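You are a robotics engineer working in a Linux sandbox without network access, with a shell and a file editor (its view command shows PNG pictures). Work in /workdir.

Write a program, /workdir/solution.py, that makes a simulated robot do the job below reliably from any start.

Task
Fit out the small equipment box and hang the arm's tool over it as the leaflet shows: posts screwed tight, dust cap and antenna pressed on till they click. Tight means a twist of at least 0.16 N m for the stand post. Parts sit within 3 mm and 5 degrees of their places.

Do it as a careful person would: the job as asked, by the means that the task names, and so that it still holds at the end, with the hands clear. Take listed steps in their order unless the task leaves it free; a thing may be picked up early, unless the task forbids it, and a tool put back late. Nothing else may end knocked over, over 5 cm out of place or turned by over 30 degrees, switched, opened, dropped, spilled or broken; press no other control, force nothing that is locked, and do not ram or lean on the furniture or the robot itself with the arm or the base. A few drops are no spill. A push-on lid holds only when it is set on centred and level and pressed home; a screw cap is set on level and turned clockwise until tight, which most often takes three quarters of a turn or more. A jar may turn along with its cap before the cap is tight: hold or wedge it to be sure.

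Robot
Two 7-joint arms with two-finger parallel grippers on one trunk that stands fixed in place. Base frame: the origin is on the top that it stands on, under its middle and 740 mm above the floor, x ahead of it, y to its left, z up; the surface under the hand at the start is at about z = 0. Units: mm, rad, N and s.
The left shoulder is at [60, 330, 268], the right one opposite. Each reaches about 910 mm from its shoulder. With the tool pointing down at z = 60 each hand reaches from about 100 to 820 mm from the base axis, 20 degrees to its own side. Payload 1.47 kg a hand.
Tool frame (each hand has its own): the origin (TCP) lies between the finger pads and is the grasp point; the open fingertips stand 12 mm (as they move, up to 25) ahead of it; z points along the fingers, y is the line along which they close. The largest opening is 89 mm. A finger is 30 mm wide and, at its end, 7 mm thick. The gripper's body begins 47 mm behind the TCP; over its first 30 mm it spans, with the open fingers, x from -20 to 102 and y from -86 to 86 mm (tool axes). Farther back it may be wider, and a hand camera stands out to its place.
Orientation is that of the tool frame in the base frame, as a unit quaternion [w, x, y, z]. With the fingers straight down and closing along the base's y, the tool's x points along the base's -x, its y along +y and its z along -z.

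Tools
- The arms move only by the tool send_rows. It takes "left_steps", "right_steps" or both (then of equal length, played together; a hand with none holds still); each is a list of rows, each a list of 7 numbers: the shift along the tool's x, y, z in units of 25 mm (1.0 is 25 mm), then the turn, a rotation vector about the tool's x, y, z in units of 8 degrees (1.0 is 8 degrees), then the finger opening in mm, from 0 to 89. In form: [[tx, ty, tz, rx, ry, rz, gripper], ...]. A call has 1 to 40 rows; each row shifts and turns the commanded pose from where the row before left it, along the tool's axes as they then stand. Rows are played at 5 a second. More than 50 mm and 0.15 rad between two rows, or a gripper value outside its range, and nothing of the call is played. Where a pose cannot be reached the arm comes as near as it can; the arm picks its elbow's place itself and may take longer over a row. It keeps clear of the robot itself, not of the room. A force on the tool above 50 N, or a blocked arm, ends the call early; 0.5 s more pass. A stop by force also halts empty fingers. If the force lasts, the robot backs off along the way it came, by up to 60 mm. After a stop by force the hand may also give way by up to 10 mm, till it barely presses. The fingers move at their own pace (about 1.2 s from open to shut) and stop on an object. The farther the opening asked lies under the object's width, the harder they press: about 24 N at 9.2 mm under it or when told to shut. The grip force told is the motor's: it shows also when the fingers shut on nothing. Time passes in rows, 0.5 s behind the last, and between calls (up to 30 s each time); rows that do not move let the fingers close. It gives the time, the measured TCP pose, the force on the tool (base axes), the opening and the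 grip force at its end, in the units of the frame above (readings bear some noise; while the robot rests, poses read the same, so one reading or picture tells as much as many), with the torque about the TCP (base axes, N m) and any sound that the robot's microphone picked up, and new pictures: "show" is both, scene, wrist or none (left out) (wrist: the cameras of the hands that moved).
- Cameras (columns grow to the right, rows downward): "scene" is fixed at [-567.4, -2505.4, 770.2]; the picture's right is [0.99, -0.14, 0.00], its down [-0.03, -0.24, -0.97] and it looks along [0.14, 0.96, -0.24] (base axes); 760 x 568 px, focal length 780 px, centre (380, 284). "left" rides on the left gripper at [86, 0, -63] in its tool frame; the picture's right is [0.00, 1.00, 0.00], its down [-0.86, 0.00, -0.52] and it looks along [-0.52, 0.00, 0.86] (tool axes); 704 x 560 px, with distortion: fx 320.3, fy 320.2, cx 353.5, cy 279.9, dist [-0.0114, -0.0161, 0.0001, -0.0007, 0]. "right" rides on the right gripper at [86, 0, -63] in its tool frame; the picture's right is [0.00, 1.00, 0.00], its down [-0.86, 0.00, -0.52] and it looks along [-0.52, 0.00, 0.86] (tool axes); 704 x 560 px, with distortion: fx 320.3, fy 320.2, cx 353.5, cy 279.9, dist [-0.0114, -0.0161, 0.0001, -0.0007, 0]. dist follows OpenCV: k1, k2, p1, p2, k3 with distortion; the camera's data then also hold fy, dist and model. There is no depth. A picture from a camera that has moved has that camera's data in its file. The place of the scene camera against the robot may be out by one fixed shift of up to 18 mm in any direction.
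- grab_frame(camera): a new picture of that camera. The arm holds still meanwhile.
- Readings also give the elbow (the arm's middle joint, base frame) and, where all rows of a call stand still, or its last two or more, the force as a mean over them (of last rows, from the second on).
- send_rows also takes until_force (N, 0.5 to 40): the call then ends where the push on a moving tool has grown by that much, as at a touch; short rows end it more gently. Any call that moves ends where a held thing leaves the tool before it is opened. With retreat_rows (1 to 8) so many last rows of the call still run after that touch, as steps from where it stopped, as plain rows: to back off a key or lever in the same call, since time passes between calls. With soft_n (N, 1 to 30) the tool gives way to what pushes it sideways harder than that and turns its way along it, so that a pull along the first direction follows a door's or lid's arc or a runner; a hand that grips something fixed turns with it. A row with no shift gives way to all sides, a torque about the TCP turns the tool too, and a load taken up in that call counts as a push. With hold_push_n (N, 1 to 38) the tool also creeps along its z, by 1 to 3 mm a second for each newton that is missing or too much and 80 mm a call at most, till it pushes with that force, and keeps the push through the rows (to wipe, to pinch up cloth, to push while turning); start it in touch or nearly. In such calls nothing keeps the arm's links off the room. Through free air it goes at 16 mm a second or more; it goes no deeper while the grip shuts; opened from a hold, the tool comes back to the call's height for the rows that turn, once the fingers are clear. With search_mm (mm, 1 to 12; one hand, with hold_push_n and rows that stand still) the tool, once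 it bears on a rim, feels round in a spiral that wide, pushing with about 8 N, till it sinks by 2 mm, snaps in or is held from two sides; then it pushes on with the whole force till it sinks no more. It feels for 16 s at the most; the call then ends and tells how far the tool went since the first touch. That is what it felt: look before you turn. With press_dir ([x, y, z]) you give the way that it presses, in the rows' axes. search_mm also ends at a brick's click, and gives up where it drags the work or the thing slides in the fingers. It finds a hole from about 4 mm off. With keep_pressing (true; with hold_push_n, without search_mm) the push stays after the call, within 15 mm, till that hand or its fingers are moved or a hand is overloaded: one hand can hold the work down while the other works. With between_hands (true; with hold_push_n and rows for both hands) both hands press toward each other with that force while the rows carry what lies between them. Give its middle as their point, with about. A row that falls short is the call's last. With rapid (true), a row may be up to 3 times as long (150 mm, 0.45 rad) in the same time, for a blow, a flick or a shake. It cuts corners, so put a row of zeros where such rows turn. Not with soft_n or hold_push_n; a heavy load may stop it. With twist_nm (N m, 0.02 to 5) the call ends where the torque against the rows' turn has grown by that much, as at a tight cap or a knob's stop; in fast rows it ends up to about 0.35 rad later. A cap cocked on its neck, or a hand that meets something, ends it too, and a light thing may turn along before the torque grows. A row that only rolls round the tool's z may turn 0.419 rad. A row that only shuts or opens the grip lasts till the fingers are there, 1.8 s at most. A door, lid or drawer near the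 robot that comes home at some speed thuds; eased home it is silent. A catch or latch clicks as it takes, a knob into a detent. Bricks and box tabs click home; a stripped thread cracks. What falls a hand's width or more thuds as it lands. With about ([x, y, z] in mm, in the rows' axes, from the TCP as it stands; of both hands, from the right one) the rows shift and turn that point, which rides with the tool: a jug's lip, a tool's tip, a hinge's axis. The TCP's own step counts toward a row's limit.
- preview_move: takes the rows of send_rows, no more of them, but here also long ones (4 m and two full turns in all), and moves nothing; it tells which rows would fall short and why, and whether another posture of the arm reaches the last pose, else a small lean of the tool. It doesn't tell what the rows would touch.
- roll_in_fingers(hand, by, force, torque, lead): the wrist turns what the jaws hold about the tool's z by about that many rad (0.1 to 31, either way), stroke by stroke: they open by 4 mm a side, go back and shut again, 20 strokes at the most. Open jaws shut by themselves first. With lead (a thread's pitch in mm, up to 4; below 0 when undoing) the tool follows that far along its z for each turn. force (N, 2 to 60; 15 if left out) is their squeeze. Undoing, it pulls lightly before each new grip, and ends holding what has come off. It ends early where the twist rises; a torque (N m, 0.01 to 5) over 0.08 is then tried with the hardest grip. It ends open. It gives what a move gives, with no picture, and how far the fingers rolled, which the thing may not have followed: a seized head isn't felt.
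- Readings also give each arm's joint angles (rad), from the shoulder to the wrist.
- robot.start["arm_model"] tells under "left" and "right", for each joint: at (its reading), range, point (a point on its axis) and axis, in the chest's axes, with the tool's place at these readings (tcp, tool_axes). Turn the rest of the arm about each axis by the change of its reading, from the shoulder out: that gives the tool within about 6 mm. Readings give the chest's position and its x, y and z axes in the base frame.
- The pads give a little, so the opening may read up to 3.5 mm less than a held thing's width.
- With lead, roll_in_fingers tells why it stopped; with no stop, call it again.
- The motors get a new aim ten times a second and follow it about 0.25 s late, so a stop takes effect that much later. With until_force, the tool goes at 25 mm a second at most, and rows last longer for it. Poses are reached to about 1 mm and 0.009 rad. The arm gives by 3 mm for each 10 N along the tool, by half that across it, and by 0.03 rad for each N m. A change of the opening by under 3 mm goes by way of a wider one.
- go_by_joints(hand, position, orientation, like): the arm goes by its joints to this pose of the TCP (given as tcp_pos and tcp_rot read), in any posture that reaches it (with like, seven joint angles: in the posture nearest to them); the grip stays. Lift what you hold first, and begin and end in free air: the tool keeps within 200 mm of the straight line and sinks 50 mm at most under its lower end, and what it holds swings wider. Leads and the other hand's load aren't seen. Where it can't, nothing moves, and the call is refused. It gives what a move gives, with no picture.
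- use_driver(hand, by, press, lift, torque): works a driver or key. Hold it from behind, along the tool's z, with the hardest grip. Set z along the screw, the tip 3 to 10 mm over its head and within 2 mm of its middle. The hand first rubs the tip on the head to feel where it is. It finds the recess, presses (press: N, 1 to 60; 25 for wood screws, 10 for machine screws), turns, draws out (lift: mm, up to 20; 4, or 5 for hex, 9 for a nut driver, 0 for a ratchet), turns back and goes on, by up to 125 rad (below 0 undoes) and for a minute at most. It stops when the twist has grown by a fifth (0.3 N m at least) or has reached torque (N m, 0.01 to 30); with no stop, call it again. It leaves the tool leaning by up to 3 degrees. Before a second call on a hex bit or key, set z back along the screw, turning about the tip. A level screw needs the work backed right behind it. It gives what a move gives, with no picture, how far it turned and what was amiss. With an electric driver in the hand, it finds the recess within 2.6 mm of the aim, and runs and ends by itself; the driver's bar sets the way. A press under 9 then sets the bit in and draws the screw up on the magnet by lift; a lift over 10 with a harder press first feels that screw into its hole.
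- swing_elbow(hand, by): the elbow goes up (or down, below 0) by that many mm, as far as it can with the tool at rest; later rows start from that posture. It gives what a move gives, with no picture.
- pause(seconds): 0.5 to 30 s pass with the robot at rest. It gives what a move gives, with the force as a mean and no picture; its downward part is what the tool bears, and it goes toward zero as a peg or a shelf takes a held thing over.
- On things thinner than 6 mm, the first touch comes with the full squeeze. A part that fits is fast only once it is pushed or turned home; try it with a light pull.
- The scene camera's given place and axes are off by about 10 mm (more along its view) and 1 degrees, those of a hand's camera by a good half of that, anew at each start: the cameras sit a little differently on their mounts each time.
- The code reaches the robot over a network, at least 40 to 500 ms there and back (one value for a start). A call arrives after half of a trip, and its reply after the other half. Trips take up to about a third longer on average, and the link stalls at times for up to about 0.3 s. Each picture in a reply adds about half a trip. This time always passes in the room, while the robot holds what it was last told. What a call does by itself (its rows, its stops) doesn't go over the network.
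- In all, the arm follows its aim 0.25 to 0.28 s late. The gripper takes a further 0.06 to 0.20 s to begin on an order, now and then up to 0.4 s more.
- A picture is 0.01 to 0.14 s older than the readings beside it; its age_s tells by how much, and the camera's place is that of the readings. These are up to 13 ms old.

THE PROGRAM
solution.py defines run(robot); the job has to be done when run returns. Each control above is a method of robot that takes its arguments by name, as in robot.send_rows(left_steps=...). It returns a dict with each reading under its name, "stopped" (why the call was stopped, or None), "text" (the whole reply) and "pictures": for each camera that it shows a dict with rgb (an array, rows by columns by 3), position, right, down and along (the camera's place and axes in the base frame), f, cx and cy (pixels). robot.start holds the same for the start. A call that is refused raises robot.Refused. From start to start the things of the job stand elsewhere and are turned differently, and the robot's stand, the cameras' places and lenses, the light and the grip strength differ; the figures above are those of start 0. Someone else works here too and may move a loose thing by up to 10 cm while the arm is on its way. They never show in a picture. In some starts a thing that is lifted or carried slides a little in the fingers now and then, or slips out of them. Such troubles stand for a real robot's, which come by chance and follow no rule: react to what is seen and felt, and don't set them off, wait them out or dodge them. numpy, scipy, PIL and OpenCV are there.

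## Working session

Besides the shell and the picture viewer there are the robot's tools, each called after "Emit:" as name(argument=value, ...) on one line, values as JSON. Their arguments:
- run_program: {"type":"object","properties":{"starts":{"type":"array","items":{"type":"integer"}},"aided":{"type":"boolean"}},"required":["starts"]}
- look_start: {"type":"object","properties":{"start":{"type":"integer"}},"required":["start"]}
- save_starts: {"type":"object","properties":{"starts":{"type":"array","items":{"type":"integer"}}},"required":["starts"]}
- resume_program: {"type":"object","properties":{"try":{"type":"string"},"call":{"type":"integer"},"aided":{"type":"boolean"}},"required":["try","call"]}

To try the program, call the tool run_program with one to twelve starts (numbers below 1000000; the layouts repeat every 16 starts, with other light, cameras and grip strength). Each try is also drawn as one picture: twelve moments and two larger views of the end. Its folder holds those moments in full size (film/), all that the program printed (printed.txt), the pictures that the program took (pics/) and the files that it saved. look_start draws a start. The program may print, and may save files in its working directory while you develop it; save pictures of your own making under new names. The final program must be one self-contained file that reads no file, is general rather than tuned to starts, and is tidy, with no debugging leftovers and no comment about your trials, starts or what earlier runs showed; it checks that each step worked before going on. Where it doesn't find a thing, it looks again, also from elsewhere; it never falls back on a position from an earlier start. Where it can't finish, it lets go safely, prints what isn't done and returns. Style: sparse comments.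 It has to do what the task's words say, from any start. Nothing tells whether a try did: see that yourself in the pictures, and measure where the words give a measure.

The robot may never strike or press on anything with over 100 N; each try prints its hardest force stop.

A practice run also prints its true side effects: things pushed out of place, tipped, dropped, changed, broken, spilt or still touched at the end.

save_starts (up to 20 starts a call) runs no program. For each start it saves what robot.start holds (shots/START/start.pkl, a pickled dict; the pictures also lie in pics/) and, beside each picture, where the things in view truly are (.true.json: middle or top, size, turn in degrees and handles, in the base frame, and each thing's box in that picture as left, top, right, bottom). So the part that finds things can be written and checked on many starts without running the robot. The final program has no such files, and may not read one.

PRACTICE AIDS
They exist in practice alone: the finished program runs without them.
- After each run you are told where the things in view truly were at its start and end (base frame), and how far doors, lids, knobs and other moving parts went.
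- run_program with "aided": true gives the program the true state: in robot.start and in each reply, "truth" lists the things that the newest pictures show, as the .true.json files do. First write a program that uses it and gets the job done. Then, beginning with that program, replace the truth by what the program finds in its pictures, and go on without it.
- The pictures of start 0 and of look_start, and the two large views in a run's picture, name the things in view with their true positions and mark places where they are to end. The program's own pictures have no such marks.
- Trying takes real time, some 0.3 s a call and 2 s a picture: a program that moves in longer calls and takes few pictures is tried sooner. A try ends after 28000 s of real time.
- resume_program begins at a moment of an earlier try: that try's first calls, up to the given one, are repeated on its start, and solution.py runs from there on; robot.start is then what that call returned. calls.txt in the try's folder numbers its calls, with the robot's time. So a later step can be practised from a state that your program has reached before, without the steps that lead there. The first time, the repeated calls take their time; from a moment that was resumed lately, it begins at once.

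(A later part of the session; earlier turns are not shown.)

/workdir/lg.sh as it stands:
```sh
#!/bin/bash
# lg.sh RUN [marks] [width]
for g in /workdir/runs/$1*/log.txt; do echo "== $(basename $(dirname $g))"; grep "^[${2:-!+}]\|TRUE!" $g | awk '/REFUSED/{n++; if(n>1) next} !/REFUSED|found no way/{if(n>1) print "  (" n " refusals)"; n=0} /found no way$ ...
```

```bash
cd /workdir && cat src/70_scout.py src/80_job.py
```

```text
# ---------------------------------------------------------------- looking

# the left camera's places for a survey of the bench, with the hand's heading and lean
SURVEY = (((520, 400, 470), 90, 20), ((540, 330, 480), 170, 5), ((420, 110, 480), 180, 20),
          ((330, 130, 450), 140, -5), ((230, 110, 470), 230, 20), ((260, 480, 470), 200, 15),
          ((330, 300, 470), 290, 0))
STOCK = ("box", "leaflet", "peg block", "cradle", "post", "post", "antenna", "bridge", "tool",
         "round nest", "oblong nest", "cap", "pin", "pin")
# how well pictures bear out a pose that is wrong, that may be right, that is right, and that cannot be bettered
BELIED, LIKELY, SURE, CLEAR = 0.18, 0.33, 0.45, 0.7


def around(thing, margin):
    reach = thing.kind.shape.radius + margin
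    return thing.middle[:2] - reach, thing.middle[:2] + reach


class Scout:
    """Finds out with the hands' cameras what stands where."""

    def __init__(self, bench):
        self.bench, self.hands = bench, bench.hands

    def others(self, thing):
        return self.bench.solids(*self.bench.riders(thing)) + self.bench.fixed

    def look_from(self, stops):
        views = []
        for hand, q in stops:
            try:
                if q is not None:
                    self.bench.travel(hand, q)
                    views.append(hand.look())
            except Blocked:
                continue
        return views

    def survey(self, aside=np.eye(4)):
        return self.look_from(
            (hand, hand.posture(shift(x, y * hand.side, z) @ turn(Z, yaw * hand.side) @ aside @ turn(Y, tilt)
                                @ DOWN @ frame(-MOUNT[:3, 3])))
            for hand in self.hands for (x, y, z), yaw, tilt in SURVEY)

    def viewpoints(self, spot, count, blockers, distance=290):
        """Hands and postures that see a spot from well spread sides."""
        poses = np.array([frame(spot) @ turn(Z, yaw) @ turn(Y, tilt) @ DOWN @ shift(50, 0, -distance)
                          for tilt in (10, -10, 30) for yaw in range(0, 360, 45)])
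        options, chosen = [], []
        for hand in self.hands:
            for pose, postures, strains in zip(poses, *hand.postures(poses)):
                q, eye = postures[strains.argmin()], apply(pose, MOUNT[:3, 3])
                if strains.min() < 4 and self.bench.room(hand, [q, q], True) >= Bench.MARGIN:
                    blocked = hidden(spot + np.array([[0, 0, 5]]), eye, blockers, 0)[0]
                    options.append((strains.min() + 3 * blocked + 3 * bool(hand.load), hand, q, eye))

        def cost(option):
            strain, hand, _, eye = option
            return strain + sum(max(4 - np.linalg.norm(eye - e) / 40, 0) + 0.5 * (h is not hand)
                                for _, h, _, e in chosen)

        while options and len(chosen) < count:
            chosen.append(options.pop(int(np.argmin([cost(option) for option in options]))))
        return sorted(((hand, q) for _, hand, q, _ in chosen), key=lambda stop: (stop[0].name, stop[1][6]))

    def take_stock(self):
        for hand in self.hands:
            hand.line(up(hand.aim, max(410 - hand.aim[2, 3], 0)), step=40)
        views = self.survey()
        calibrate(views)
        for hand in self.hands:
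            balance(hand.camera, [view for view in views if view.camera is hand.camera])
        self.bench.things = [Thing(KINDS[name]) for name in STOCK]
        votes = Votes(views)
        self.bench.table = votes.table()
        for thing in self.bench.things:
            self.locate(thing, votes)
        self.comb()

    def candidates(self, thing, votes):
        """Scores and poses of a thing, and what it would stand on, the likeliest places first."""
        kind, others, views = thing.kind, self.others(thing), votes.views
        box, block = self.bench.the("box"), self.bench.the("peg block")
        if thing.base and not thing.lost:
            yield *settle(kind, thing.pose, views, others, 4, thing.rides(box)), thing.base
        if kind.name in ("post", "antenna") and not block.lost:
            poses = [block.pose @ shift(*peg, 26) for peg in PEGS]
            free = [T for T in poses if clearance(apply(T, [(0, 0, 30)]), others, 10)[0] > 5]
            yield *max((settle(kind, T, views, others, 1.5) for T in free), key=first), block
        yield *self.lying_at(0, kind, votes, others), None
        for seat in self.bench.open_seats():
            base = self.bench.the(seat.base)
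            if seat.name == kind.name and base.rides(box) and not box.lost:
                poses = (up(self.bench.goal(seat), height) for height in (3, 11))
                yield *max((settle(kind, T, views, others, 5, True) for T in poses), key=first), base
        for base, height in ((box, LID), (block, 26)):
            if kind.name in HOLDS and not base.lost:
                yield *self.lying_at(height, kind, votes, others), base

    @staticmethod
    def lying_at(height, kind, votes, others):
        best = find(kind, up(kind.rest, height), votes, others)
        for fall in kind.falls if best[0] < CLEAR else ():
            best = max(best, find(kind, up(fall, height), votes, others, True), key=first)
        return best

    def locate(self, thing, votes):
        best = 0.0, None, None
        for found in self.candidates(thing, votes):
            best = max(best, found, key=first)
            if best[0] > SURE:
                break
        thing.lost = best[0] < LIKELY
        if not thing.lost:
            thing.put(*best[1:])

    def belied(self, thing, views):
        """Whether pictures show a loose thing's place well, but not the thing."""
        if thing.lost or thing.seat or any(hand.load is thing for hand in self.hands):
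            return False
        score, shown = match(thing.kind.shape, thing.pose, views, self.bench.solids(thing) + self.bench.fixed)
        return score < BELIED and shown > 0.35

    def review(self, views, patch, wanted=None):
        """Locates anew what is lost or has been moved."""
        votes = Votes(views, patch)
        for thing in self.bench.things:
            if thing is wanted or thing.lost or self.belied(thing, views):
                self.locate(thing, votes)

    def comb(self):
        """Looks over the whole bench again, from other places each time, until all is found."""
        things = self.bench.things
        for aside in (shift(20, 0, -20) @ turn(Z, 25), shift(-20, 0, -40) @ turn(Z, -25)):
            if any(thing.lost for thing in things):
                self.review(self.survey(aside), BENCH)
        for thing in [thing for thing in things if thing.lost]:
            if thing.name not in ("leaflet", "cradle"):
                raise Hopeless(f"the {thing.name} is nowhere to be seen")
            things.remove(thing)

    def hunt(self, thing):
        """Finds a thing anew: around where it last was, and then all over the bench."""
        spot = thing.middle * (1, 1, thing.rides(self.bench.the("box")))
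        views = self.look_from(self.viewpoints(spot, 4, self.others(thing)))
        self.review(views, around(thing, 200), thing)
        self.comb()

    def refit(self, thing, view, size=5):
        """Corrects a loose thing's pose from a close picture; tells how well that bears it out."""
        score, pose = settle(thing.kind, thing.pose, [view], self.others(thing), size)
        if score < CLEAR and not thing.base:
            farther = find(thing.kind, thing.pose, Votes([view], around(thing, 110)), self.others(thing))
            if farther[0] > max(score + 0.1, SURE):
                score, pose = farther
        if score > LIKELY:
            thing.put(pose, thing.base)
        return score

    def confirm(self, thing, view):
        """Corrects the well known pose of a thing and what is fitted to it: a little, unless it has clearly changed."""
        kind, pose, others = thing.kind, thing.pose, self.others(thing)
        group = Group([(part.kind.shape, inverse(pose) @ part.pose)
                       for part in self.bench.riders(thing) if not part.lost])
        kept = polish(group, pose, [view], others, freedom(kind, pose, 0.15))
        moved = seek(group, pose, [view], others, freedom(kind, pose, 5))
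        moved = polish(group, moved, [view], others, freedom(kind, pose, 3))
        (score, shown), (gain, _) = (match(group, T, [view], others) for T in (kept, moved))
        if max(score, gain) > LIKELY:
            thing.put(moved if gain > score + 0.12 else kept, thing.base)
        return max(score, gain) > BELIED or shown < 0.05

    def refit_load(self, hand, view):
        """Corrects how a thing sits in the fingers: a little, unless it has clearly slid or swung about the pads."""
        tool, grasp, shape = view.hand_pose, hand.grasp, hand.load.kind.shape
        pose, across = tool @ inverse(grasp.pose), tool[:3, 1]
        middle = apply(pose, shape.middle)
        aside, away = np.cross(across, unit(middle - view.eye)), unit(middle - view.eye)
        slides = np.c_[[0.3 * across, 1.5 * aside, away], np.zeros((3, 3))]
        arm = middle - apply(tool, (0, 0, fingertip(grasp.width) - 7))
        swing = 2 * np.r_[np.cross(across, arm) * math.radians(1), across]
        fit = polish(shape, pose, [view], [], slides * [[1], [0.3], [0.1]])
        best = match(shape, fit, [view], [])[0], fit
        for moves in (slides, np.vstack([slides, swing])):
            for reach in (4, 12) if best[0] < LIKELY else (4,):
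                fit = polish(shape, seek(shape, pose, [view], [], reach * moves), [view], [], moves)
                score = match(shape, fit, [view], [])[0]
                if score > max(best[0] + 0.12, LIKELY):
                    best = score, fit
        if best[0] > LIKELY:
            hand.grasp = Grasp(inverse(best[1]) @ tool, grasp.width, grasp.cost, grasp.exact)
            hand.load.put(best[1])
        return best[0]

    def seated(self, thing, pose, views):
        """Whether pictures show a thing at its seat, neither beside nor above it. Notes where it is."""
        kind, others, fits = thing.kind, self.bench.solids(thing) + self.bench.fixed, []
        play = 2.5 if kind.name == "tool" else 1
        for height in (0, 5, 10, 15):
            T = seek(kind.shape, up(pose, height), views, others, freedom(kind, pose, play))
            T = polish(kind.shape, T, views, others, freedom(kind, pose, play / 5))
            astray = max(gap(T, up(pose, height))[0] - 1.5 * play, 0)
            fits.append((match(kind.shape, T, views, others)[0] - 0.1 * astray - 0.03 * bool(height), height, T))
        score, height, T = max(fits, key=first)
        thing.put(T, thing.base)
        return score > LIKELY and not height


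# ---------------------------------------------------------------- the job

class Job:

    def __init__(self, robot):
        self.link = Link(robot)
        self.hands = [Hand(self.link, name) for name in HANDS]
        self.bench = Bench(self.hands)
        self.scout, self.checked = Scout(self.bench), set()

    # ------------------------------------------------------------ taking up and setting down

    def doubt(self, thing):
        """Looks for a thing that seems to have been moved; the plan at hand ends there."""
        if thing not in self.checked:
            self.checked.add(thing)
            self.look_for(thing)
            raise Changed(f"the {thing.name} may have been moved")

    def check_round(self, view, spot):
        """Makes sure that the things about a spot are still where they were."""
        for thing in self.bench.things:
            near = not thing.lost and np.linalg.norm(thing.middle - spot) < 200 + thing.kind.shape.radius
            if near and self.scout.belied(thing, [view]):
                self.doubt(thing)

    def look_for(self, thing):
        for hand in self.hands:
            if hand.pose[2, 3] < 250:
                hand.line(up(hand.aim, 60), until_force=6)
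        self.scout.hunt(thing)

    def approach(self, thing, stance):
        """Brings the open fingers round a thing, looking on the way; gives the pose aimed at."""
        hand, grasp = stance.hand, stance.grasp
        hand.grip(grasp.opening)
        self.bench.travel(hand, stance.behind)
        try:
            for backs in ((32,), (14, 0)):
                view = hand.look()
                if self.scout.refit(thing, view) < LIKELY:
                    raise Trouble(f"the {thing.name} is not where it was")
                if backs[-1]:
                    self.check_round(view, thing.middle)
                target = thing.pose @ stance.spin @ grasp.pose
                if max(gap(target, stance.pose)) > 4:
                    raise Changed(f"the {thing.name} lies differently")
                if not hand.feel(*(target @ shift(z=-d) for d in backs), step=15, force=6):
                    hand.failed.append(stance.pose)
                    raise Trouble(f"the fingers did not get to the {thing.name}")
        except Trouble:
            if gap(hand.pose, stance.pose)[0] < Stance.BACK - 10:
                hand.line(stance.pose @ shift(z=-Stance.BACK), step=15)
            raise
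        return target

    def take(self, thing, stance):
        hand, grasp = stance.hand, stance.grasp
        target = self.approach(thing, stance)
        hand.grip(0)
        if abs(hand.width - grasp.width) > (3 if grasp.exact else 0.7 * grasp.width):
            hand.failed.append(stance.pose)
            hand.grip(grasp.opening)
            self.back_off(hand)
            raise Trouble(f"the fingers did not close well on the {thing.name}")
        offset = (inverse(target) @ hand.pose)[:3, 3] * (1, 0, 1)
        if thing.name == "post" and thing.base is self.bench.the("box") and grasp.exact:
            hand.roll(-2 * math.pi * (THREAD + 1) / PITCH)
            hand.grip(0)
        hand.load = thing
        hand.grasp = Grasp(grasp.pose @ shift(*offset), hand.width, grasp.cost, grasp.exact)
        if not hand.line(up(hand.aim, LIFT), step=15, until_force=15):
            self.release(hand, hand.load_pose, None)
            raise Trouble(f"the {thing.name} did not come up")

    def back_off(self, hand):
        hand.line(hand.aim @ shift(z=-15), hand.aim @ shift(z=-Stance.BACK), step=15)

    def release(self, hand, pose, base):
        thing, hand.load = hand.load, None
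        hand.grip(max(hand.grasp.width + 9, hand.width))
        thing.put(pose, base)
        self.back_off(hand)

    def lay(self, hand, pose, stance):
        """Sets the held thing down on the table."""
        thing = hand.load
        self.bench.travel(hand, stance.above)
        view = hand.look()
        self.check_round(view, pose[:3, 3])
        if thing.name != "pin":
            self.scout.refit_load(hand, view)
        target = pose @ stance.spin @ hand.grasp.pose
        hand.feel(up(target, 20), up(target, -3), step=6, force=3)
        self.release(hand, pose, None)
        if self.scout.refit(thing, hand.look(), 10) < SURE:
            self.look_for(thing)

    def put_down(self, hand):
        """Sets the held thing down wherever that can be done."""
        for pose in itertools.chain(*self.bench.free_places(hand.load)):
            stance = self.bench.stance(hand, hand.load, hand.grasp, pose, LIFT, 25)
            try:
                if stance:
                    return self.lay(hand, pose, stance)
            except (Blocked, Changed):
                if not hand.load:
                    return None
        raise Hopeless(f"there is no place to set the {hand.load.name} down")

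    # ------------------------------------------------------------ fitting

    def aim_at(self, hand, seat, stance):
        """Looks at the seat and at the held thing; gives the pose in which the hand would seat it."""
        view = hand.look()
        self.scout.refit_load(hand, view)
        for name in dict.fromkeys(("box", seat.base)):
            if not self.scout.confirm(self.bench.the(name), view):
                self.doubt(self.bench.the(name))
        target = self.bench.goal(seat) @ stance.spin @ hand.grasp.pose
        if max(gap(target, stance.pose)) > 8:
            raise Changed(f"the {seat.name} or its seat has shifted")
        return target

    def insert(self, hand, seat, stance):
        """Lowers the held thing onto its seat, feeling for the way in where it has to."""
        self.bench.travel(hand, stance.above)
        target = self.aim_at(hand, seat, stance)
        hand.feel(up(target, seat.entry + 14))
        target = self.aim_at(hand, seat, stance)
        self.link.snapped = False
        heights = [seat.entry + 8, seat.entry + 3, *range(seat.entry - 15, 20, -20), -3]
        hand.feel(*(up(target, height) for height in heights), step=4)

        def short(by):
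            return not self.link.snapped and hand.pose[2, 3] - target[2, 3] > by + THREAD * (seat.name == "post")

        if short(1.5):
            hand.press(9)
        if short(3):
            hand.press(10, search_mm=4)
        if short(3):
            hand.line(up(hand.aim, target[2, 3] + seat.rise - hand.aim[2, 3]), step=10, until_force=15)
            raise Changed(f"the {seat.name} did not go in")

    def fasten(self, hand, seat):
        """Screws or presses the held thing home, where it needs that; tells whether it is fast."""
        if seat.name == "post":
            return any("rose to the torque" in hand.roll(25, torque=TIGHT) for _ in range(2))
        for force in (10, 16, 22) if seat.name in ("antenna", "cap") else ():
            if not self.link.snapped:
                hand.press(force)
        return True

    def deliver(self, hand, seat, stance):
        thing = hand.load
        for _ in range(3):
            try:
                self.insert(hand, seat, stance)
                break
            except (Blocked, Changed) as trouble:
                hand.failed += [stance.pose] * isinstance(trouble, Blocked)
                stance = self.bench.stance(hand, thing, hand.grasp, self.bench.goal(seat), seat.rise, 25)
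                if not stance:
                    raise Trouble(f"the {thing.name} cannot be brought to its seat") from trouble
        else:
            raise Trouble(f"the {thing.name} does not go in")
        fast = self.fasten(hand, seat)
        pose = self.bench.goal(seat) @ stance.spin
        self.release(hand, pose, self.bench.the(seat.base))
        if not fast or seat.name in ("antenna", "cap") and not self.link.snapped:
            raise Trouble(f"the {thing.name} is not fast")
        if not self.scout.seated(thing, pose, [hand.look()]):
            views = self.scout.look_from(self.scout.viewpoints(thing.middle, 3, self.scout.others(thing), 200))
            self.scout.confirm(self.bench.the("box"), views[0])
            if not self.scout.seated(thing, self.bench.goal(seat) @ stance.spin, views):
                raise Trouble(f"the {thing.name} is not in its place")
        thing.seat = seat

    def next_move(self, seat):
        """The thing to fetch for a seat, its next carry, and the seat if that goes straight there."""
        goal, things = self.bench.goal(seat), self.bench.loose(seat.name)
        things = [thing for thing in things if thing.rides(self.bench.the("box"))] or things
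        best, limit = (things[0], None), 30
        for thing in things:
            plan = self.bench.plan(thing, thing.pose, goal, seat.rise, limit)
            if plan:
                best, limit = (thing, plan), plan.cost
        for thing in things if limit > EASY else ():
            plan = self.bench.relay(thing, goal, seat.rise, limit if best[1] else 50, self.bench)
            if plan:
                return thing, plan, None
        return *best, seat

    def carry(self, thing, plan, seat=None):
        """Carries a thing to its seat or to another place; after trouble the hands are empty and all is found."""
        hand = plan.take.hand
        try:
            self.take(thing, plan.take)
            if seat:
                self.deliver(hand, seat, plan.leave)
            else:
                self.lay(hand, plan.goal, plan.leave)
        except Trouble as trouble:
            if isinstance(trouble, Blocked) and not hand.load:
                hand.failed.append(plan.take.pose)
            elif hand.load or not isinstance(trouble, Changed):
                self.recover(hand, thing)

    def recover(self, hand, thing):
        try:
            if hand.load:
                return self.put_down(hand)
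        except Trouble:
            pass
        return self.look_for(thing)

    def fit(self, seat):
        self.checked.clear()
        for _ in range(8):
            thing, plan, to_seat = self.next_move(seat)
            if not plan:
                break
            self.carry(thing, plan, to_seat)
            if thing.seat:
                return
        raise Hopeless(f"the {seat.name} could not be fitted")

    def free_pins(self):
        """Moves aside those pins that the finished stand would leave hard to get at."""
        later, seat = copy.copy(self.bench), SEATS[-1]
        later.things = [thing for thing in self.bench.things if thing.name == "pin" or thing.name not in HOLDS]
        for other in SEATS[:-2]:
            later.things.append(Thing(KINDS[other.name]))
            later.things[-1].put(later.goal(other))
        goal = later.goal(seat)
        for pin in self.bench.loose("pin"):
            for _ in range(4):
                direct = later.plan(pin, pin.pose, goal, seat.rise, 30)
                if direct and direct.cost < EASY:
                    break
                late = later.relay(pin, goal, seat.rise, direct.cost if direct else 50, later) or direct
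                early = self.bench.relay(pin, goal, seat.rise, late.cost if late else 50, later)
                if not early:
                    break
                self.carry(pin, early)

    def inspect(self):
        """Looks the whole stand over; what is not in its place counts as not fitted."""
        box = self.bench.the("box")
        views = self.scout.look_from(self.scout.viewpoints(apply(box.pose, (0, 0, 130)), 4, []))
        for view in views:
            self.scout.confirm(box, view)
        for thing in self.bench.riders(box):
            score, shown = match(thing.kind.shape, thing.pose, views, self.bench.solids(thing))
            if thing.seat and score < BELIED and shown > 0.35:
                thing.seat = None
                self.look_for(thing)

    def work(self):
        self.scout.take_stock()
        self.free_pins()
        for _ in range(2):
            for seat in self.bench.open_seats():
                self.fit(seat)
            self.inspect()
            if not self.bench.open_seats():
                break

    def finish(self):
        """Lets go of anything still held, low over the table if it has no better place, and clears the hands away."""
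        for hand in self.hands:
            try:
                if hand.load:
                    hand.feel(up(hand.aim, -hand.aim[2, 3]), force=4)
                    self.release(hand, hand.load_pose, None)
            except Trouble:
                hand.grip(89)
        for hand in self.hands:
            try:
                self.bench.park(hand)
            except Trouble:
                hand.line(up(hand.aim, 100), until_force=6)


def run(robot):
    job = Job(robot)
    try:
        job.work()
    except (Trouble, Hopeless, robot.Refused) as reason:
        print(f"Stopped: {reason}.")
    job.finish()
    undone = [seat.name for seat in job.bench.open_seats()]
    print(f"Not fitted: {', '.join(undone)}." if undone else "The box is fitted out and the tool hangs over it.")
```

```bash
cd /workdir && cat dev/wrap.py dev/ed.py dev/off.py dev/st.py; ls dev runs | head -150
```

```text
# ======== development wrapper
import pickle, time, traceback, os
np.set_printoptions(suppress=True, precision=1, linewidth=250)
def log(*a, end='\n'):
    with open('log.txt', 'a') as f: f.write(' '.join(str(x) for x in a) + end)
def sv(v): return '(' + ' '.join(f'{x:.1f}'.replace('-0.0', '0').replace('.0', '') for x in v) + ')'
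def ps(T):
    return 'None' if T is None else f"{sv(T[:3,3])} y{heading(T[:3,0]):.0f} l{lean(T):.0f}"
def dif(A, B):
    r = np.degrees(rotvec(B[:3,:3]@A[:3,:3].T))
    return sv(B[:3,3]-A[:3,3]) + ('/' + sv(r) if np.abs(r).max() > 0.25 else '')
class Spy:
    def __init__(s, robot): s.r = robot; s.start = robot.start; s.Refused = robot.Refused; s.n = OFFSET; s.truth = None; s.pics = 0; s.clock = 0
    def __getattr__(s, name):
        def f(**k):
            s.n += 1
            h = k.get('hand') or k.get('camera') or ('left' if 'left_steps' in k else 'right')
            try: r = getattr(s.r, name)(**k)
            except s.r.Refused as e:
                s.n -= 1; log(f'! #{s.n} {name} {h} REFUSED {str(e)[:20]}', sv(k.get('position', [])), sv(k.get('like', [])), 'from', sv(JOB[0].link.reading[h + '_joint angles'])); raise
            if r.get('truth'): s.truth = r['truth']
            if name in ('grab_frame', 'preview_move'): return r
            s.clock = r['clock']
            extra = [l[:130] for l in r['text'].split('\n') if l and not l.startswith(('left_', 'right_', 'clock', 'chest', 'head', 'left joints', 'right joints'))]
            if r['stopped'] and not any(r['stopped'][:40] in l for l in extra): extra.append('STOP:' + r['stopped'][:130])
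            extra = ['TOUCH' if 'as much as was asked' in l else l for l in extra]
            opts = {a: b for a, b in k.items() if a in ('hold_push_n', 'search_mm', 'by')}
            odd = name == 'go_by_joints' and np.abs(np.subtract(r[h+'_joint angles'], k['like'])).max() > 0.6
            mark = '!' if 'search_mm' in k or odd or any(w in ' '.join(extra) for w in ('reach', 'blocked', 'force', 'left the', 'thud', 'pop', 'crack')) else '-' if extra or opts else '.'
            log(f"{mark} #{s.n} {name[:4]} {h[0]} t{r['clock']:.0f} {sv(r[h+'_tcp_pos'])} F{sv(r[h+'_wrist_force'])} w{r[h+'_grip_width']}", opts or '', *extra,
                *(['q', sv(r[h+'_joint angles']), sv(k['like'])] if odd else []))
            return r
        return f
def patch(cls, name):
    def deco(g):
        old = getattr(cls, name)
        setattr(cls, name, lambda self, *a, **k: g(old, self, *a, **k))
    return deco
def dump_things(T): return [(t.name, None if t.local is None else t.pose, t.base and T.index(t.base)) for t in T]
@patch(Hand, 'look')
def _(old, self):
    v = old(self); r = self.link.robot; r.pics += 1; v.name = f'{r.pics:03d}{self.name[0]}'
    cv2.imwrite(f'v{v.name}.png', v.rgb[:, :, ::-1]); T = JOB[0].bench.things
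    pickle.dump(dict(told=v.told, focal=v.focal, centre=v.centre, dist=v.dist, width=self.width, fix=self.camera.fix, wood=self.camera.wood, truth=r.truth, pose=self.pose, aim=self.aim,
                     load=self.load and T.index(self.load), grasp=self.load and self.grasp.pose, things=dump_things(T)), open(f'v{v.name}.pk', 'wb'))
    return v
def true_error(thing):
    tr = [t for t in JOB[0].link.robot.truth or [] if t['name'].endswith(thing.name)]
    if not tr or thing.lost: return ''
    t = min(tr, key=lambda t: np.linalg.norm(t['centre'] - thing.middle)); e = t['centre'] - thing.middle
    return f"{'TRUE!' if np.abs(e).max() > 2.2 else 'true'}{sv(e)}" + (f" y{t['yaw']:.0f}" if thing.kind.symmetry else '') + (f" tilt{t['tilt']}" if t['tilt'] else '')
@patch(Scout, 'refit')
def _(old, self, thing, view, *a):
    before = thing.pose; s = old(self, thing, view, *a)
    log('!' if s < SURE - .05 or gap(before, thing.pose)[0] > 2 else '-', f'{view.name} refit {thing.name} {s:.2f} by {dif(before, thing.pose)} {true_error(thing)}'); return s
@patch(Scout, 'confirm')
def _(old, self, thing, view):
    before = thing.pose; s = old(self, thing, view)
    log('!' if not s or gap(before, thing.pose)[0] > 1.5 else '.', f'{view.name} confirm {thing.name} {s} by {dif(before, thing.pose)} {true_error(thing)}'); return s
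@patch(Scout, 'seated')
def _(old, self, thing, pose, views):
    s = old(self, thing, pose, views)
    log('-' if s else '!', f'{views[0].name} seated {thing.name} {s} {match(thing.kind.shape, thing.pose, views, self.bench.solids(thing))[0]:.2f} {dif(pose, thing.pose)} {true_error(thing)}'); return s
@patch(Scout, 'refit_load')
def _(old, self, hand, view):
    g = hand.grasp.pose; s = old(self, hand, view); now = inverse(hand.grasp.pose); m = hand.load.kind.shape.middle; d = apply(now, m) - apply(inverse(g), m)
    log('!' if np.abs(d).max() > 1.5 or gap(g, hand.grasp.pose)[1] > 1 or s < LIKELY else '-', f'{view.name} inhand {s:.2f} (was {match(hand.load.kind.shape, view.hand_pose @ inverse(g), [view], [])[0]:.2f}) {sv(d)}/{np.degrees(rotvec(now[:3,:3] @ g[:3,:3]))[1]:.1f} {true_error(hand.load)}'); return s
@patch(Scout, 'candidates')
def _(old, self, thing, votes):
    thing.scores = []
    for c in old(self, thing, votes): thing.scores.append(round(float(c[0]), 2)); yield c
@patch(Scout, 'locate')
def _(old, self, thing, votes):
    t = time.process_time(); again = thing.local is not None; old(self, thing, votes)
    log('!' if again or max(thing.scores) < SURE else '.', f'locate {thing.name} {thing.scores}', 'LOST' if thing.lost else ps(thing.pose), thing.base.name if thing.base else '', true_error(thing) if again else '', f'{time.process_time()-t:.0f}s')
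@patch(Job, 'carry')
def _(old, self, thing, p, seat=None):
    log('+', f'carry {thing.name} {ps(thing.pose)} {p.take.hand.name} tilt {180-lean(p.take.grasp.pose):.0f} w{p.take.grasp.width} cost {p.take.grasp.cost:.1f}+{p.take.cost:.1f}+{p.leave.cost:.1f}', '' if seat else f'VIA {ps(p.goal)}', 'flip' * int(min(p.take.at[5], p.leave.at[5]) < 0), f'#{self.link.robot.n} cpu {time.process_time():.0f}')
    return old(self, thing, p, seat)
@patch(Scout, 'take_stock')
def _(old, self):
    if os.path.exists(RESUME):
        S = pickle.load(open(RESUME, 'rb'))
        for h, (fix, wood) in zip(self.hands, S['cams']): h.camera.fix, h.camera.wood = fix, wood; h.opening = h.width
        T = self.bench.things = [Thing(KINDS[n]) for n, p, b in S['things']]
        for t, (n, p, b) in zip(T, S['things']): t.put(p)
        for t, (n, p, b) in zip(T, S['things']):
            if b is not None: t.put(p, T[b])
        row, P = S.get('table') or ((0, 0, -900, 900, 300, 400, 0), shift(350)); self.bench.table = Shape((row, '')), P
        for i, j in S['done']: T[i].seat = SEATS[j]
        return
    old(self); save('S')
@patch(Job, 'free_pins')
def _(old, self):
    if not RESUME or RESUME.endswith('S.pk'): old(self)
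def save(j):
    J = JOB[0]; T = J.bench.things
    pickle.dump(dict(call=J.link.robot.n, table=(J.bench.table[0].rows[0], J.bench.table[1]), cams=[(h.camera.fix, h.camera.wood) for h in J.hands], things=dump_things(T), done=[(i, SEATS.index(t.seat)) for i, t in enumerate(T) if t.seat]), open(f'state{j}.pk', 'wb'))
    log('.', f'STEP {j} after call #{J.link.robot.n}')
@patch(Job, 'fit')
def _(old, self, seat):
    save(SEATS.index(seat)); return old(self, seat)
for _cls in (Trouble, Hopeless):
    def _tinit(self, *a): log('! TROUBLE', type(self).__name__, *a); Exception.__init__(self, *a)
    _cls.__init__ = _tinit
@patch(Job, '__init__')
def _(old, self, robot):
    JOB[:] = [self]; old(self, robot)
@patch(Job, 'finish')
def _(old, self):
    save('E'); old(self); log('+ OPEN', [s.name for s in self.bench.open_seats()])
JOB, RESUME, OFFSET = [], '', 0
_run = run
def run(robot):
    global OFFSET
    t = time.time()
    if RESUME: OFFSET = pickle.load(open(RESUME, 'rb')).get('call', 0)
    if 'arm_model' not in robot.start: robot.start['arm_model'] = pickle.load(open(os.path.dirname(RESUME) + '/start.pk', 'rb'))['arm_model']
    pickle.dump({k: v for k, v in robot.start.items() if k != 'pictures'}, open('start.pk', 'wb'))
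    spy = Spy(robot)
    try: _run(spy)
    except BaseException: log('! CRASH', ' | '.join(traceback.format_exc().split('\n')[-8:])); print(traceback.format_exc()[-300:])
    log(f'+ END sim {spy.clock:.0f}s real {time.time()-t:.0f}s cpu {time.process_time():.0f}s calls {spy.n} pics {spy.pics}')
import os; os.chdir('/workdir')
def sub(f,a,b):
    f='src/'+[x for x in os.listdir('src') if x.startswith(str(f))][0] if isinstance(f,int) else f
    s=open(f).read(); assert s.count(a)==1,(f,a,s.count(a)); open(f,'w').write(s.replace(a,b))
def between(f,a,b,new):
    f='src/'+[x for x in os.listdir('src') if x.startswith(str(f))][0] if isinstance(f,int) else f
    s=open(f).read(); assert s.count(a)==1,(f,a,s.count(a)); i=s.index(a); j=s.index(b,i) if b else len(s); open(f,'w').write(s[:i]+new+s[j:])
import pickle,glob,sys,time,os,json
TABLE_W=1
for _f in sorted(glob.glob('/workdir/src/[1-5]*.py')): exec(compile(open(_f).read(),_f,'exec'))
np.set_printoptions(suppress=True,precision=2,linewidth=200)
def at(x,y,yaw=0,z=0): return shift(x,y,z)@turn(Z,yaw)
def loadviews(run,cal=True):
    cams={'L':Camera(),'R':Camera()}; V={}; truth=[]
    for f in sorted(glob.glob(run+'/[LR]??.pkl')):
        d=pickle.load(open(f,'rb')); n=f.split('/')[-1][:-4]; d['rgb']=cv2.imread(f[:-4]+'.png')[:,:,::-1]
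        h='left' if n[0]=='L' else 'right'
        v=View(d,cams[n[0]],[]); v.name=n; v.read=d['read']; v.hand=h
        v.robot_parts=[(gripper(round(min(89,d['read'][h+'_grip_width']))),v.told@inverse(MOUNT))]+POLE
        V[n]=v
        for t in d.get('truth') or []:
            if not any(t['name']==o['name'] and np.linalg.norm(np.subtract(t['centre'],o['centre']))<3 for o in truth): truth.append(t)
    if cal and os.path.exists(run+'/fix.npy'):
        cams['L'].fix,cams['R'].fix=np.load(run+'/fix.npy')
    return V,truth
SH={'box':BOX,'block':PEG_BLOCK,'cradle':CRADLE,'leaflet':LEAFLET,'post':POST,'round':ROUND_NEST,'oblong':OBLONG_NEST,'antenna':ANTENNA,'cap':CAP,'bridge':BRIDGE,'tool':TOOL,'pin':PIN}
def truepose(t):
    n=t['name'].split(); n=n[-2] if n[-1]=='nest' else n[-1]; x,y,z=t['centre']; T=at(x,y,t['yaw'],max(0,t['foot_top_z'][0]))
    if n=='pin': T=at(x,y,t['yaw'],8)@turn(X,90)
    if n=='leaflet': T=T@shift(y=-96.5)@turn(X,-29)
    if n=='tool' and t['tilt']>10: T=at(x,y,t['yaw'],z)@turn(Y,t['tilt'])@shift(z=-65)
    return n,T
def over(items,v,size=400,blockers=(),pad=10):
    A=[Sight(sh,T,v,blockers,np.eye(6)[:1],2000).uv for sh,T in items]; a=np.vstack(A)
    if not len(a): return np.zeros((size,size,3),np.uint8)
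    c=(a.min(0)+a.max(0))/2; half=(a.max(0)-a.min(0)).max()/2+pad; s=size/2/half
    M=np.array([[s,0,size/2-c[0]*s],[0,s,size/2-c[1]*s]]); im=cv2.warpAffine(v.rgb[:,:,::-1].copy(),M,(size,size),flags=cv2.INTER_CUBIC)
    for p in a*s+M[:,2]: cv2.circle(im,(int(p[0]*8),int(p[1]*8)),6,(0,255,0),-1,cv2.LINE_AA,3)
    cv2.putText(im,getattr(v,'name',''),(2,12),0,0.45,(255,0,255),1)
    return im
def tile(ims,out='/workdir/pics/m.png',rows=1):
    n=(len(ims)+rows-1)//rows; R=[]
    for r in range(rows):
        g=ims[r*n:(r+1)*n]
        if not g: continue
        h=max(i.shape[0] for i in g); R.append(np.hstack([np.pad(i,((0,h-i.shape[0]),(0,3),(0,0))) for i in g]))
    w=max(i.shape[1] for i in R)
    cv2.imwrite(out,np.vstack([np.pad(i,((0,3),(0,w-i.shape[1]),(0,0))) for i in R]))
RUNS=sorted(glob.glob('/workdir/runs/01[01]_start*'))
KN={'block':'peg block','round':'round nest','oblong':'oblong nest'}
def loadv(f):
    f=glob.glob(f if f.endswith('.pk') else f+'*.pk')[0]
    d=pickle.load(open(f,'rb')); c=Camera(); c.fix,c.wood=d['fix'],d['wood']; T=d['told']
    v=View(dict(right=T[:3,0],down=T[:3,1],along=T[:3,2],position=T[:3,3],f=d['focal'][0],fy=d['focal'][1],cx=d['centre'][0]+.5,cy=d['centre'][1]+.5,dist=d['dist'],rgb=cv2.imread(f[:-3]+'.png')[:,:,::-1]),c,POLE)
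    v.robot_parts=POLE+[(gripper(d['width']),v.hand_pose)]; v.d=d; v.name=f.split('/')[-1][1:-3]
    v.things=[(KINDS[n].shape,P) for n,P,b in d['things']]; v.names=[n for n,P,b in d['things']]
    if d['load'] is not None: v.held=(KINDS[d['things'][d['load']][0]].shape,v.hand_pose@inverse(d['grasp'])); v.things[d['load']]=v.held
    return v
def full(v,items=None,s=1.0):
    im=cv2.resize(v.rgb[:,:,::-1].copy(),None,fx=s,fy=s,interpolation=cv2.INTER_CUBIC)
    for it in (v.things if items is None else items):
        for p in (Sight(*it,v,[o for o in v.things if o[0] is not it[0]],np.eye(6)[:1],2000).uv+.5)*s-.5: cv2.circle(im,(int(p[0]*8),int(p[1]*8)),5,(0,255,0),-1,cv2.LINE_AA,3)
    cv2.putText(im,v.name,(2,14),0,0.5,(255,0,255),1); return im
__name__='m'
exec(open('/workdir/dev/tplan.py').read())
def state(run,j):
    run=glob.glob(f'/workdir/runs/{run}')[0]; S=pickle.load(open(f'{run}/state{j}.pk','rb'))
    r=FakeRobot(); r.start=pickle.load(open(run+'/start.pk','rb')); J=Job(r)
    for h in J.hands: h.__class__=FakeHand; h.joints=h.parked
    T=J.bench.things=[Thing(KINDS[n]) for n,p,b in S['things']]
    for t,(n,p,b) in zip(T,S['things']): t.put(p)
    for t,(n,p,b) in zip(T,S['things']):
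        if b is not None: t.put(p,T[b])
    for i,j in S['done']: T[i].seat=SEATS[j]
    row,P=S['table']; J.bench.table=Shape((row,'')),P
    return J
dev:
ba0.py
base0.py
base1.py
dim2.py
dim3.py
dims.py
ed.py
exp.py
kin0.py
lay.py
meas.py
mont.py
off.py
st.py
svy.py
tfind.py
thand.py
tpins.py
tplan.py
wrap.py
x1.py
x2.py
x_flip.py

runs:
002_start0
003_start0
004_start0
005_start0
006_start0
007_start0
008_start0
009_start6
010_start16
010_start17
010_start18
010_start19
011_start20
011_start21
011_start22
011_start23
011_start24
011_start25
011_start26
011_start27
011_start28
011_start29
011_start30
011_start31
012_start1
013_start1
014_start1
015_start1
016_start1
017_start1
017_start2
018_start3
018_start4
018_start5
018_start7
018_start8
018_start9
019_start0
020_start4
021_start4
```

```bash
cd /workdir && cat dev/tplan.py dev/tfind.py dev/thand.py dev/x_flip.py; ./lg.sh 018 '!+' 170 40
```

```text
import glob
exec(open('/workdir/dev/off.py').read())
for _f in sorted(glob.glob('/workdir/src/[6-8]*.py')): exec(compile(open(_f).read(),_f,'exec'))
import sys; sys.path.insert(0,'/workdir/dev')
import lay
class FakeHand(Hand):
    joints=None; width=40
class FakeRobot: pass
def setup(run):
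    V,truth=loadviews(run); truth+=[t for t in lay.things(int(run[-2:])%16) if not any(o['name']==t['name'] and np.linalg.norm(np.subtract(t['centre'],o['centre']))<35 for o in truth)]
    r=FakeRobot(); r.start=pickle.load(open(run+'/start.pk','rb')); J=Job(r)
    for h in J.hands: h.__class__=FakeHand; h.joints=h.parked
    seen=set()
    for t in truth:
        n,T=truepose(t)
        if n=='leaflet' and n in seen: continue
        seen.add(n); th=Thing(KINDS[KN.get(n,n)]); th.put(T); J.bench.things.append(th)
    V=list(V.values()); [balance(c,[v for v in V if v.camera is c]) for c in {id(v.camera):v.camera for v in V}.values()]; J.bench.table=Votes(V).table()
    J.out=[]; J.t=time.time()
    def carry(th,p,seat=None):
        b=J.bench; a,c=p[:2]; h=a.hand; tp=time.time()-J.t; t=time.time()
        for o in J.hands:
            if o is not h: o.joints=o.parked
        h.width=a.grasp.opening; r1=b.route(h,a.behind)
        h.joints=a.above; h.load=th; h.grasp=a.grasp; h.width=a.grasp.width; r2=b.route(h,c.above)
        h.load=None; h.joints=c.behind; th.put(p.goal,seat and b.the(seat.base)); th.seat=seat; r3=b.route(h,h.parked); tr=time.time()-t
        rs=[len(r) if r else '!!' for r in (r1,r2,r3)]
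        if p.cost>9 or not seat or '!!' in rs or tp>8 or tr>5 or max(rs)>6:
            J.out.append(f"{th.name[:4]} {h.name[0]} t{180-lean(a.grasp.pose):.0f} w{a.grasp.width} {a.grasp.cost:.0f}+{a.cost:.0f}+{c.cost:.0f} r{rs}"+' flip'*int(min(a.at[5],c.at[5])<0)+f' {tp:.0f}s/{tr:.0f}s'+('' if seat else f' VIA'))
        J.t=time.time()
    J.carry=carry
    return J
if __name__=='__main__':
  for i in sys.argv[1:]:
    J=setup(RUNS[int(i)]); t0=time.time(); J.free_pins(); J.out.append(f'built from {time.time()-t0:.0f}s'); J.t=time.time()
    try:
        for seat in SEATS: J.fit(seat)
    except Hopeless as e: J.out.append(f'!!{e}')
    print(i,' | '.join(J.out),f'{time.time()-t0:.0f}s',flush=True)
exec(open('/workdir/dev/off.py').read())
BASES=[(Shape(rod(63,0,12),rod(46,0,300)),shift(60,s*330)) for s in (1,-1)]
NM={'peg block':'block','round nest':'round','oblong nest':'oblong'}
for run in [RUNS[int(a)] for a in sys.argv[1:]]:
    V,truth=loadviews(run); things=[truepose(t) for t in truth]
    views=[v for n,v in V.items() if n[1]=='0']
    for c in 'LR':
        vs=[v for v in views if v.name[0]==c]
        if vs: balance(vs[0].camera,vs)
    t0=time.time(); votes=Votes(views); others=BASES+POLE; out=[]
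    for name in ['box','leaflet','peg block','cradle','bridge','tool','round nest','oblong nest','cap','pin','pin','post','post','antenna']:
        k=KINDS[name]; t=time.time(); s,T=find(k,votes,others)
        if T is None: out.append(f'{name} NONE'); continue
        others=others+[(k.shape,T)]
        G=[P for n,P in things if n==NM.get(name,name)] or [T]; P=min(G,key=lambda P:np.linalg.norm(apply(P,k.shape.middle)-apply(T,k.shape.middle)))
        e=np.linalg.norm(apply(P,k.shape.middle)-apply(T,k.shape.middle))
        a=min(gap(P@turn(Z,y),T)[1] for y in range(0,360,k.symmetry)) if k.symmetry else math.degrees(math.acos(min(1,P[:3,2]@T[:3,2])))
        out.append(f"{'!!' if e>2 or a>4 else ''}{name[:4]} {s:.2f} {e:.1f}/{a:.0f}")
    print(run[-2:],' | '.join(out),round(time.time()-t0))
exec(open('/workdir/dev/dim2.py').read())
for _f in sorted(glob.glob('/workdir/src/[6-8]*.py')): exec(compile(open(_f).read(),_f,'exec'))
import types,collections
rs=np.random.default_rng(1); out=collections.defaultdict(list); S=Scout(types.SimpleNamespace(hands=[]))
for r in sys.argv[1:]:
  for v in runviews(r):
    if v.d['load'] is None: continue
    n=v.names[v.d['load']]; sh,T=v.held; m=apply(T,sh.middle); tr=[t for t in v.d['truth'] or [] if t['name'].endswith(n)]
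    if not tr: continue
    t=min(tr,key=lambda t:np.linalg.norm(t['centre']-m))
    if np.linalg.norm(t['centre']-m)>1.7 or abs(t['tilt']-lean(T))>1.2 or lean(T)>20: continue
    H=v.hand_pose
    for mode in (0,1,1,2,2):
        a=rs.uniform(0,6.3); d=H[:3,:3]@np.array([math.cos(a),0,math.sin(a)])*rs.uniform(2,6)*(mode>0)
        P=nudged(T,np.r_[d,H[:3,1]*rs.choice([-1,1])*rs.uniform(3,9)*(mode>1)],apply(H,(0,0,15)))
        th=Thing(KINDS[n]); th.put(P); h=types.SimpleNamespace(load=th,grasp=Grasp(inverse(P)@H,v.d['width'],0),taken_at=v.d.get('taken_at',H))
        s=S.refit_load(h,v); Q=H@inverse(h.grasp.pose); tip=(0,0,sh.middle[2]-sh.half[2]); e=apply(Q,tip)-apply(T,tip)
        out[n,mode].append((np.hypot(*e[:2]),abs(e[2]),gap(Q,T)[1],s))
for n in HOLDS:
    print(f'{n:12}',*[f"n{len(a)} xy {np.median(a[:,0]):.1f}/{a[:,0].max():.1f} z {np.median(a[:,1]):.1f}/{a[:,1].max():.1f} a {np.median(a[:,2]):.0f}/{a[:,2].max():.0f} s{a[:,3].min():.2f} |" for a in (np.array(out[n,m]) for m in range(3)) if len(a)])
def run(robot):
    robot.start['arm_model'] = pickle.load(open('/workdir/runs/018_start4/start.pk', 'rb'))['arm_model']
    J = Job(robot); h = J.hands[0]; h.opening = 0
    def go(q, tag, like=True):
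        q = np.array(q, float); path = h.forward(np.linspace(h.joints, q, 15))[0]; pl = path[:, :3, 3]
        info = f"stray {np.linalg.norm(pl - np.linspace(pl[0], pl[-1], 15), axis=1).max():.0f} sink {pl[[0,-1],2].min() - pl[:,2].min():.0f} to {sv(q)}"
        P = path[-1]; x, y, z, w = Rotation.from_matrix(P[:3, :3]).as_quat().tolist()
        try: J.link.call('go_by_joints', hand=h.name, position=P[:3, 3].tolist(), orientation=[w, x, y, z], **(dict(like=q.tolist()) if like else {}))
        except robot.Refused as e: log('+', tag, 'REF', info, e); return False
        h.aim = P; log('+', tag, 'ok', info, 'got', sv(h.joints)); return True
    q0 = h.joints.copy(); log('+ at', sv(q0), sv(h.pose[:3, 3]), sv(J.hands[1].joints))
    goal = np.array((0.6, -0.2, 0.1, 2.2, -1.4, 0.5, -0.5))
    def rows(q, tag, n=9):
        ps = h.forward(np.linspace(h.joints, q, n))[0][1:]
        ok = h.line(*ps, step=48); log('+', tag, 'rows', ok, sv(h.joints - q), sv(h.joints))
    def tests(tag):
        if go(goal, tag): go(q0, 'back')
    tests('base')
    r = J.hands[1]; q = r.joints.copy(); q[0] -= 0.8; r.swing(q); tests('right away')
    rows(goal, 'r'); tests('from goal'); 
    if not go(q0, 'to q0'): rows(q0, 'r0')
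    tests('again')
    h.grip(40); h.grip(40); tests('open')
    h.grip(0); tests('shut')
== 018_start3
+ carry post (354.5 -425.3 26) y-85 l0 right tilt 0 w26 cost 0.0+0.9+0.0   #53 cpu 64
+ carry post (347.3 -345.7 26) y-85 l0 right tilt 0 w26 cost 0.0+1.9+0.2   #76 cpu 66
! 020r refit post 0.34 by (0 0.3 0) true(-0.3 0.4 0.5)
! 021r refit post 0.35 by (-0.2 0.1 0) true(0 0.3 0.5)
! TROUBLE Trouble the post is not fast
! locate post [0.66] (395.8 -175.2 69.7) y-150 l0 box true(0 0.3 0.8) 0s
+ carry post (395.8 -175.2 69.7) y-150 l0 left tilt 0 w26 cost 0.0+0.6+0.6   #105 cpu 69
! TROUBLE Trouble the post did not come up
! locate post [0.04, 0.61] (251.9 -182.7 8.3) y176 l83  TRUE!(139.8 -53.3 119.5) 2s
! TROUBLE Hopeless the post could not be fitted
+ OPEN ['post', 'round nest', 'oblong nest', 'antenna', 'cap', 'bridge', 'tool', 'pin', 'pin']
+ END sim 523s real 509s cpu 73s calls 131 pics 33
== 018_start4
+ carry post (407.7 -269.7 26) y-113 l0 right tilt 0 w26 cost 0.0+0.3+0.8   #53 cpu 61
! 015r refit post 0.37 by (-0.2 0.3 0) true(0.5 -0.6 0.5)
! 016r refit post 0.33 by (0 0 0) true(0.5 -0.6 0.5)
! TROUBLE Trouble the post is not where it was
! locate post [0.51] (407.4 -269.7 26) y-113 l0 peg block true(0.6 -0.3 0.5) 0s
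+ carry post (407.4 -269.7 26) y-113 l0 right tilt 0 w26 cost 0.0+0.3+0.8   #68 cpu 63
! 021r refit post 0.37 by (0 0 0) true(0.6 -0.2 0.5)
! 022r refit post 0.35 by (0.1 0.1 0) true(0.5 -0.3 0.5)
+ carry post (438.4 -195.7 26) y-113 l0 left tilt 0 w26 cost 0.0+0.9+0.0   #94 cpu 64
! 026l refit post 0.38 by (0.6 0 0) true(-0.9 -0.2 0.5)
! 027l refit post 0.38 by (-0.5 -0.2 0) true(-0.5 0 0.5)
! #115 send l t317 (397.4 23.3 170.8) F(0.8 0.1 0.3) w26.3 {'hold_push_n': 10, 'search_mm': 4} the left tool went since the first touch: [0.9, -1.9, -11.1] stopped in row
+ carry round nest (210.3 74.5 0) y0 l0 right tilt 0 w50 cost 0.0+0.2+0.3   #120 cpu 66
+ carry oblong nest (167.7 -190.6 0) y93 l0 right tilt 30 w45 cost 5.1+1.5+1.1   #146 cpu 71
+ carry antenna (376.8 -213.5 26) y-113 l0 left tilt 0 w10 cost 0.0+0.6+0.1   #167 cpu 74
! 043l inhand 0.59 (was 0.37) (0.9 0.6 -1.6)/-0.0 true(0.2 0.1 -0.1) tilt1
+ carry cap (168.9 168 0) y0 l0 right tilt 15 w25 cost 2.0+0.5+0.7   #188 cpu 76
! 047r refit cap 0.57 by (-10.1 -54.5 0) true(0.3 -1 0)
! TROUBLE Changed the cap lies differently
+ carry cap (158.7 114 0) y0 l0 right tilt 0 w25 cost 0.0+0.1+0.7   #197 cpu 77
+ carry bridge (399.4 345.7 0) y1 l0 left tilt 0 w56 cost 0.0+2.6+0.2   #226 cpu 79
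+ carry tool (89.4 466 0) y6 l0 left tilt 15 w43 cost 2.5+2.5+0.2   #250 cpu 82
+ carry pin (219.6 -120.1 8) y-107 l90 right tilt 90 w16 cost 4.0+2.8+1.6   #274 cpu 85
! #296 send r t739 (397.9 45.4 211) F(-3.9 -2.4 11) w15.7 {'hold_push_n': 10, 'search_mm': 4} the right tool went since the first touch: [2.5, -2.8, -1.5]
+ carry pin (87 94.6 8) y-136 l90 left tilt 90 w16 cost 5.0+8.3+0.9  flip #300 cpu 97
! #317 go_by_joints left REFUSED it found no way there; nothing moved (506.2 -10.2 391.7) (0.6 -0.2 0.1 2.2 -1.4 0.5 -0.5)
  (30 refusals)
! TROUBLE Trouble the pin does not go in
! #351 go_by_joints left REFUSED it found no way there; nothing moved (375 -248.8 333.2) (1 0.2 0.1 1.9 -0.7 0.4 -0.2)
  (80 refusals)
! TROUBLE Hopeless there is no place to set the pin down
! #432 send l t853 (329.4 -203.3 174.5) F(-0.5 0 -0.9) w15.4  the left forearm leant on something, up to 14 N stops so far: 1 stopped in row 7 (left hand): the arm was bl
! #437 go_b l t864 (389.7 519.9 401.1) F(0.7 -0.8 0.2) w23.5  heard: thud, thud stops so far: 1
+ OPEN ['pin']
+ END sim 864s real 759s cpu 106s calls 437 pics 69
== 018_start5
+ carry post (363.5 -125 26) y-60 l0 left tilt 0 w26 cost 0.0+0.1+0.2   #53 cpu 67
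! 016l refit post 0.40 by (0.1 -0.1 0) true(0.6 -0.4 0.5)
+ carry post (403.4 -194.6 26) y-60 l0 left tilt 0 w26 cost 0.0+0.6+0.0   #77 cpu 68
! TROUBLE Hopeless the round nest could not be fitted
+ OPEN ['round nest', 'oblong nest', 'antenna', 'cap', 'bridge', 'tool', 'pin', 'pin']
+ END sim 378s real 427s cpu 81s calls 99 pics 24
== 018_start7
+ carry post (436.9 -291.7 26) y-96 l0 right tilt 0 w26 cost 0.0+0.2+0.2   #53 cpu 61
+ carry post (445.5 -212 26) y-96 l0 right tilt 0 w26 cost 0.0+0.1+0.1   #76 cpu 63
! TROUBLE Hopeless the round nest could not be fitted
+ OPEN ['round nest', 'oblong nest', 'antenna', 'cap', 'bridge', 'tool', 'pin', 'pin']
+ END sim 348s real 390s cpu 71s calls 100 pics 24
== 018_start8
! locate post [0.44, 0.28, 0.04, 0.04, 0.43, 0.44] (404.4 -187.4 26) y-0 l0 peg block  13s
+ carry post (417.8 -266.3 26) y-80 l0 right tilt 0 w26 cost 0.0+0.2+0.2   #53 cpu 86
+ carry post (404.4 -187.4 26) y-0 l0 left tilt 0 w26 cost 0.0+0.6+0.1   #76 cpu 88
! 022l inhand 0.58 (was 0.32) (-2.6 -0.6 2)/0.0 TRUE!(1.2 -0.2 2.8)
- 023l inhand 0.56 (was 0.57) (0 0 0)/0.0 TRUE!(1 -0.9 2.7)
! #97 send l t258 (397.4 -75.4 173.6) F(0.1 -0.2 0.2) w25.9 {'hold_push_n': 10, 'search_mm': 4} the left tool went since the first touch: [-2.1, 4.4, -7.9] stopped in row
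+ carry round nest (173.8 -138.6 0) y0 l0 left tilt 0 w50 cost 0.0+0.2+0.6   #102 cpu 90
+ carry oblong nest (190.9 -371.4 0) y61 l0 right tilt 30 w77 cost 7.1+2.3+1.8   #126 cpu 95
! 030r refit oblong nest 0.61 by (-1.9 1.1 0) true(1 -0.7 0) y60
+ carry antenna (361.8 -235.3 26) y-80 l0 left tilt 0 w10 cost 0.0+0.7+0.4   #152 cpu 98
+ carry cap (132.2 98.9 0) y0 l0 right tilt 0 w25 cost 0.0+0.1+0.8   #174 cpu 100
! 042r inhand 0.62 (was 0.33) (0.4 -0.6 0.5)/1.7 true(0.6 0.8 0.5)
+ carry bridge (348.3 250.1 0) y-2 l0 right tilt 0 w56 cost 3.0+1.1+0.1   #197 cpu 102
! 047r inhand 0.86 (was 0.12) (-0.4 -0.4 5.2)/-4.3 true(0 1.1 1.3) y-90 tilt4
+ carry tool (217.2 418.7 0) y79 l0 left tilt 15 w43 cost 2.5+1.8+0.4   #219 cpu 105
+ carry pin (491.7 -209.4 8) y124 l90 left tilt 90 w16 cost 4.0+1.4+0.7   #243 cpu 108
+ carry pin (35.4 -112 8) y-68 l90 right tilt 30 w16 cost 6.6+5.1+1.1 VIA (400 -400 8) y0 l90 flip #268 cpu 115
! #293 go_by_joints right REFUSED it found no way there; nothing moved (516.5 67.6 581.3) (0.1 -0.2 0.4 1.8 1.5 0.6 -1.5)
  (40 refusals)
! #336 go_b r t666 (664.5 -97 648.7) F(-0.4 0.2 -1.1) w16.1  q (-0.6 0.4 1.6 1.4 1.3 -0.6 -1) (0 0 0.5 1.7 0.6 -0.3 0.2)
! #339 go_by_joints right REFUSED it found no way there; nothing moved (518.7 -220 286.7) (-0.5 -0.4 0.6 2.4 -2.4 -0.1 2.6)
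  (4 refusals)
+ carry pin (540.2 -218.4 8) y-90 l90 right tilt 90 w16 cost 4.0+2.0+0.9   #355 cpu 123
! 066r confirm box True by (-1.5 1.1 0) true(1.1 -0.1 0) y-90
! 070l confirm box True by (1.6 -1 0) true(-0.6 0.9 0) y-90
+ OPEN []
+ END sim 750s real 730s cpu 127s calls 393 pics 72
== 018_start9
+ carry post (389.4 -431.8 26) y-65 l0 right tilt 0 w26 cost 0.0+0.3+0.1   #53 cpu 72
! 015r refit post 0.37 by (0 -0.1 0) true(-0.4 -0.1 0.5)
! 016r refit post 0.37 by (-0.2 0.1 0) true(-0.1 -0.2 0.5)
+ carry post (423.2 -504.4 26) y-65 l0 right tilt 0 w26 cost 0.0+0.1+0.2   #78 cpu 73
! TROUBLE Hopeless the round nest could not be fitted
+ OPEN ['round nest', 'oblong nest', 'antenna', 'cap', 'bridge', 'tool', 'pin', 'pin']
+ END sim 340s real 429s cpu 84s calls 100 pics 24
```

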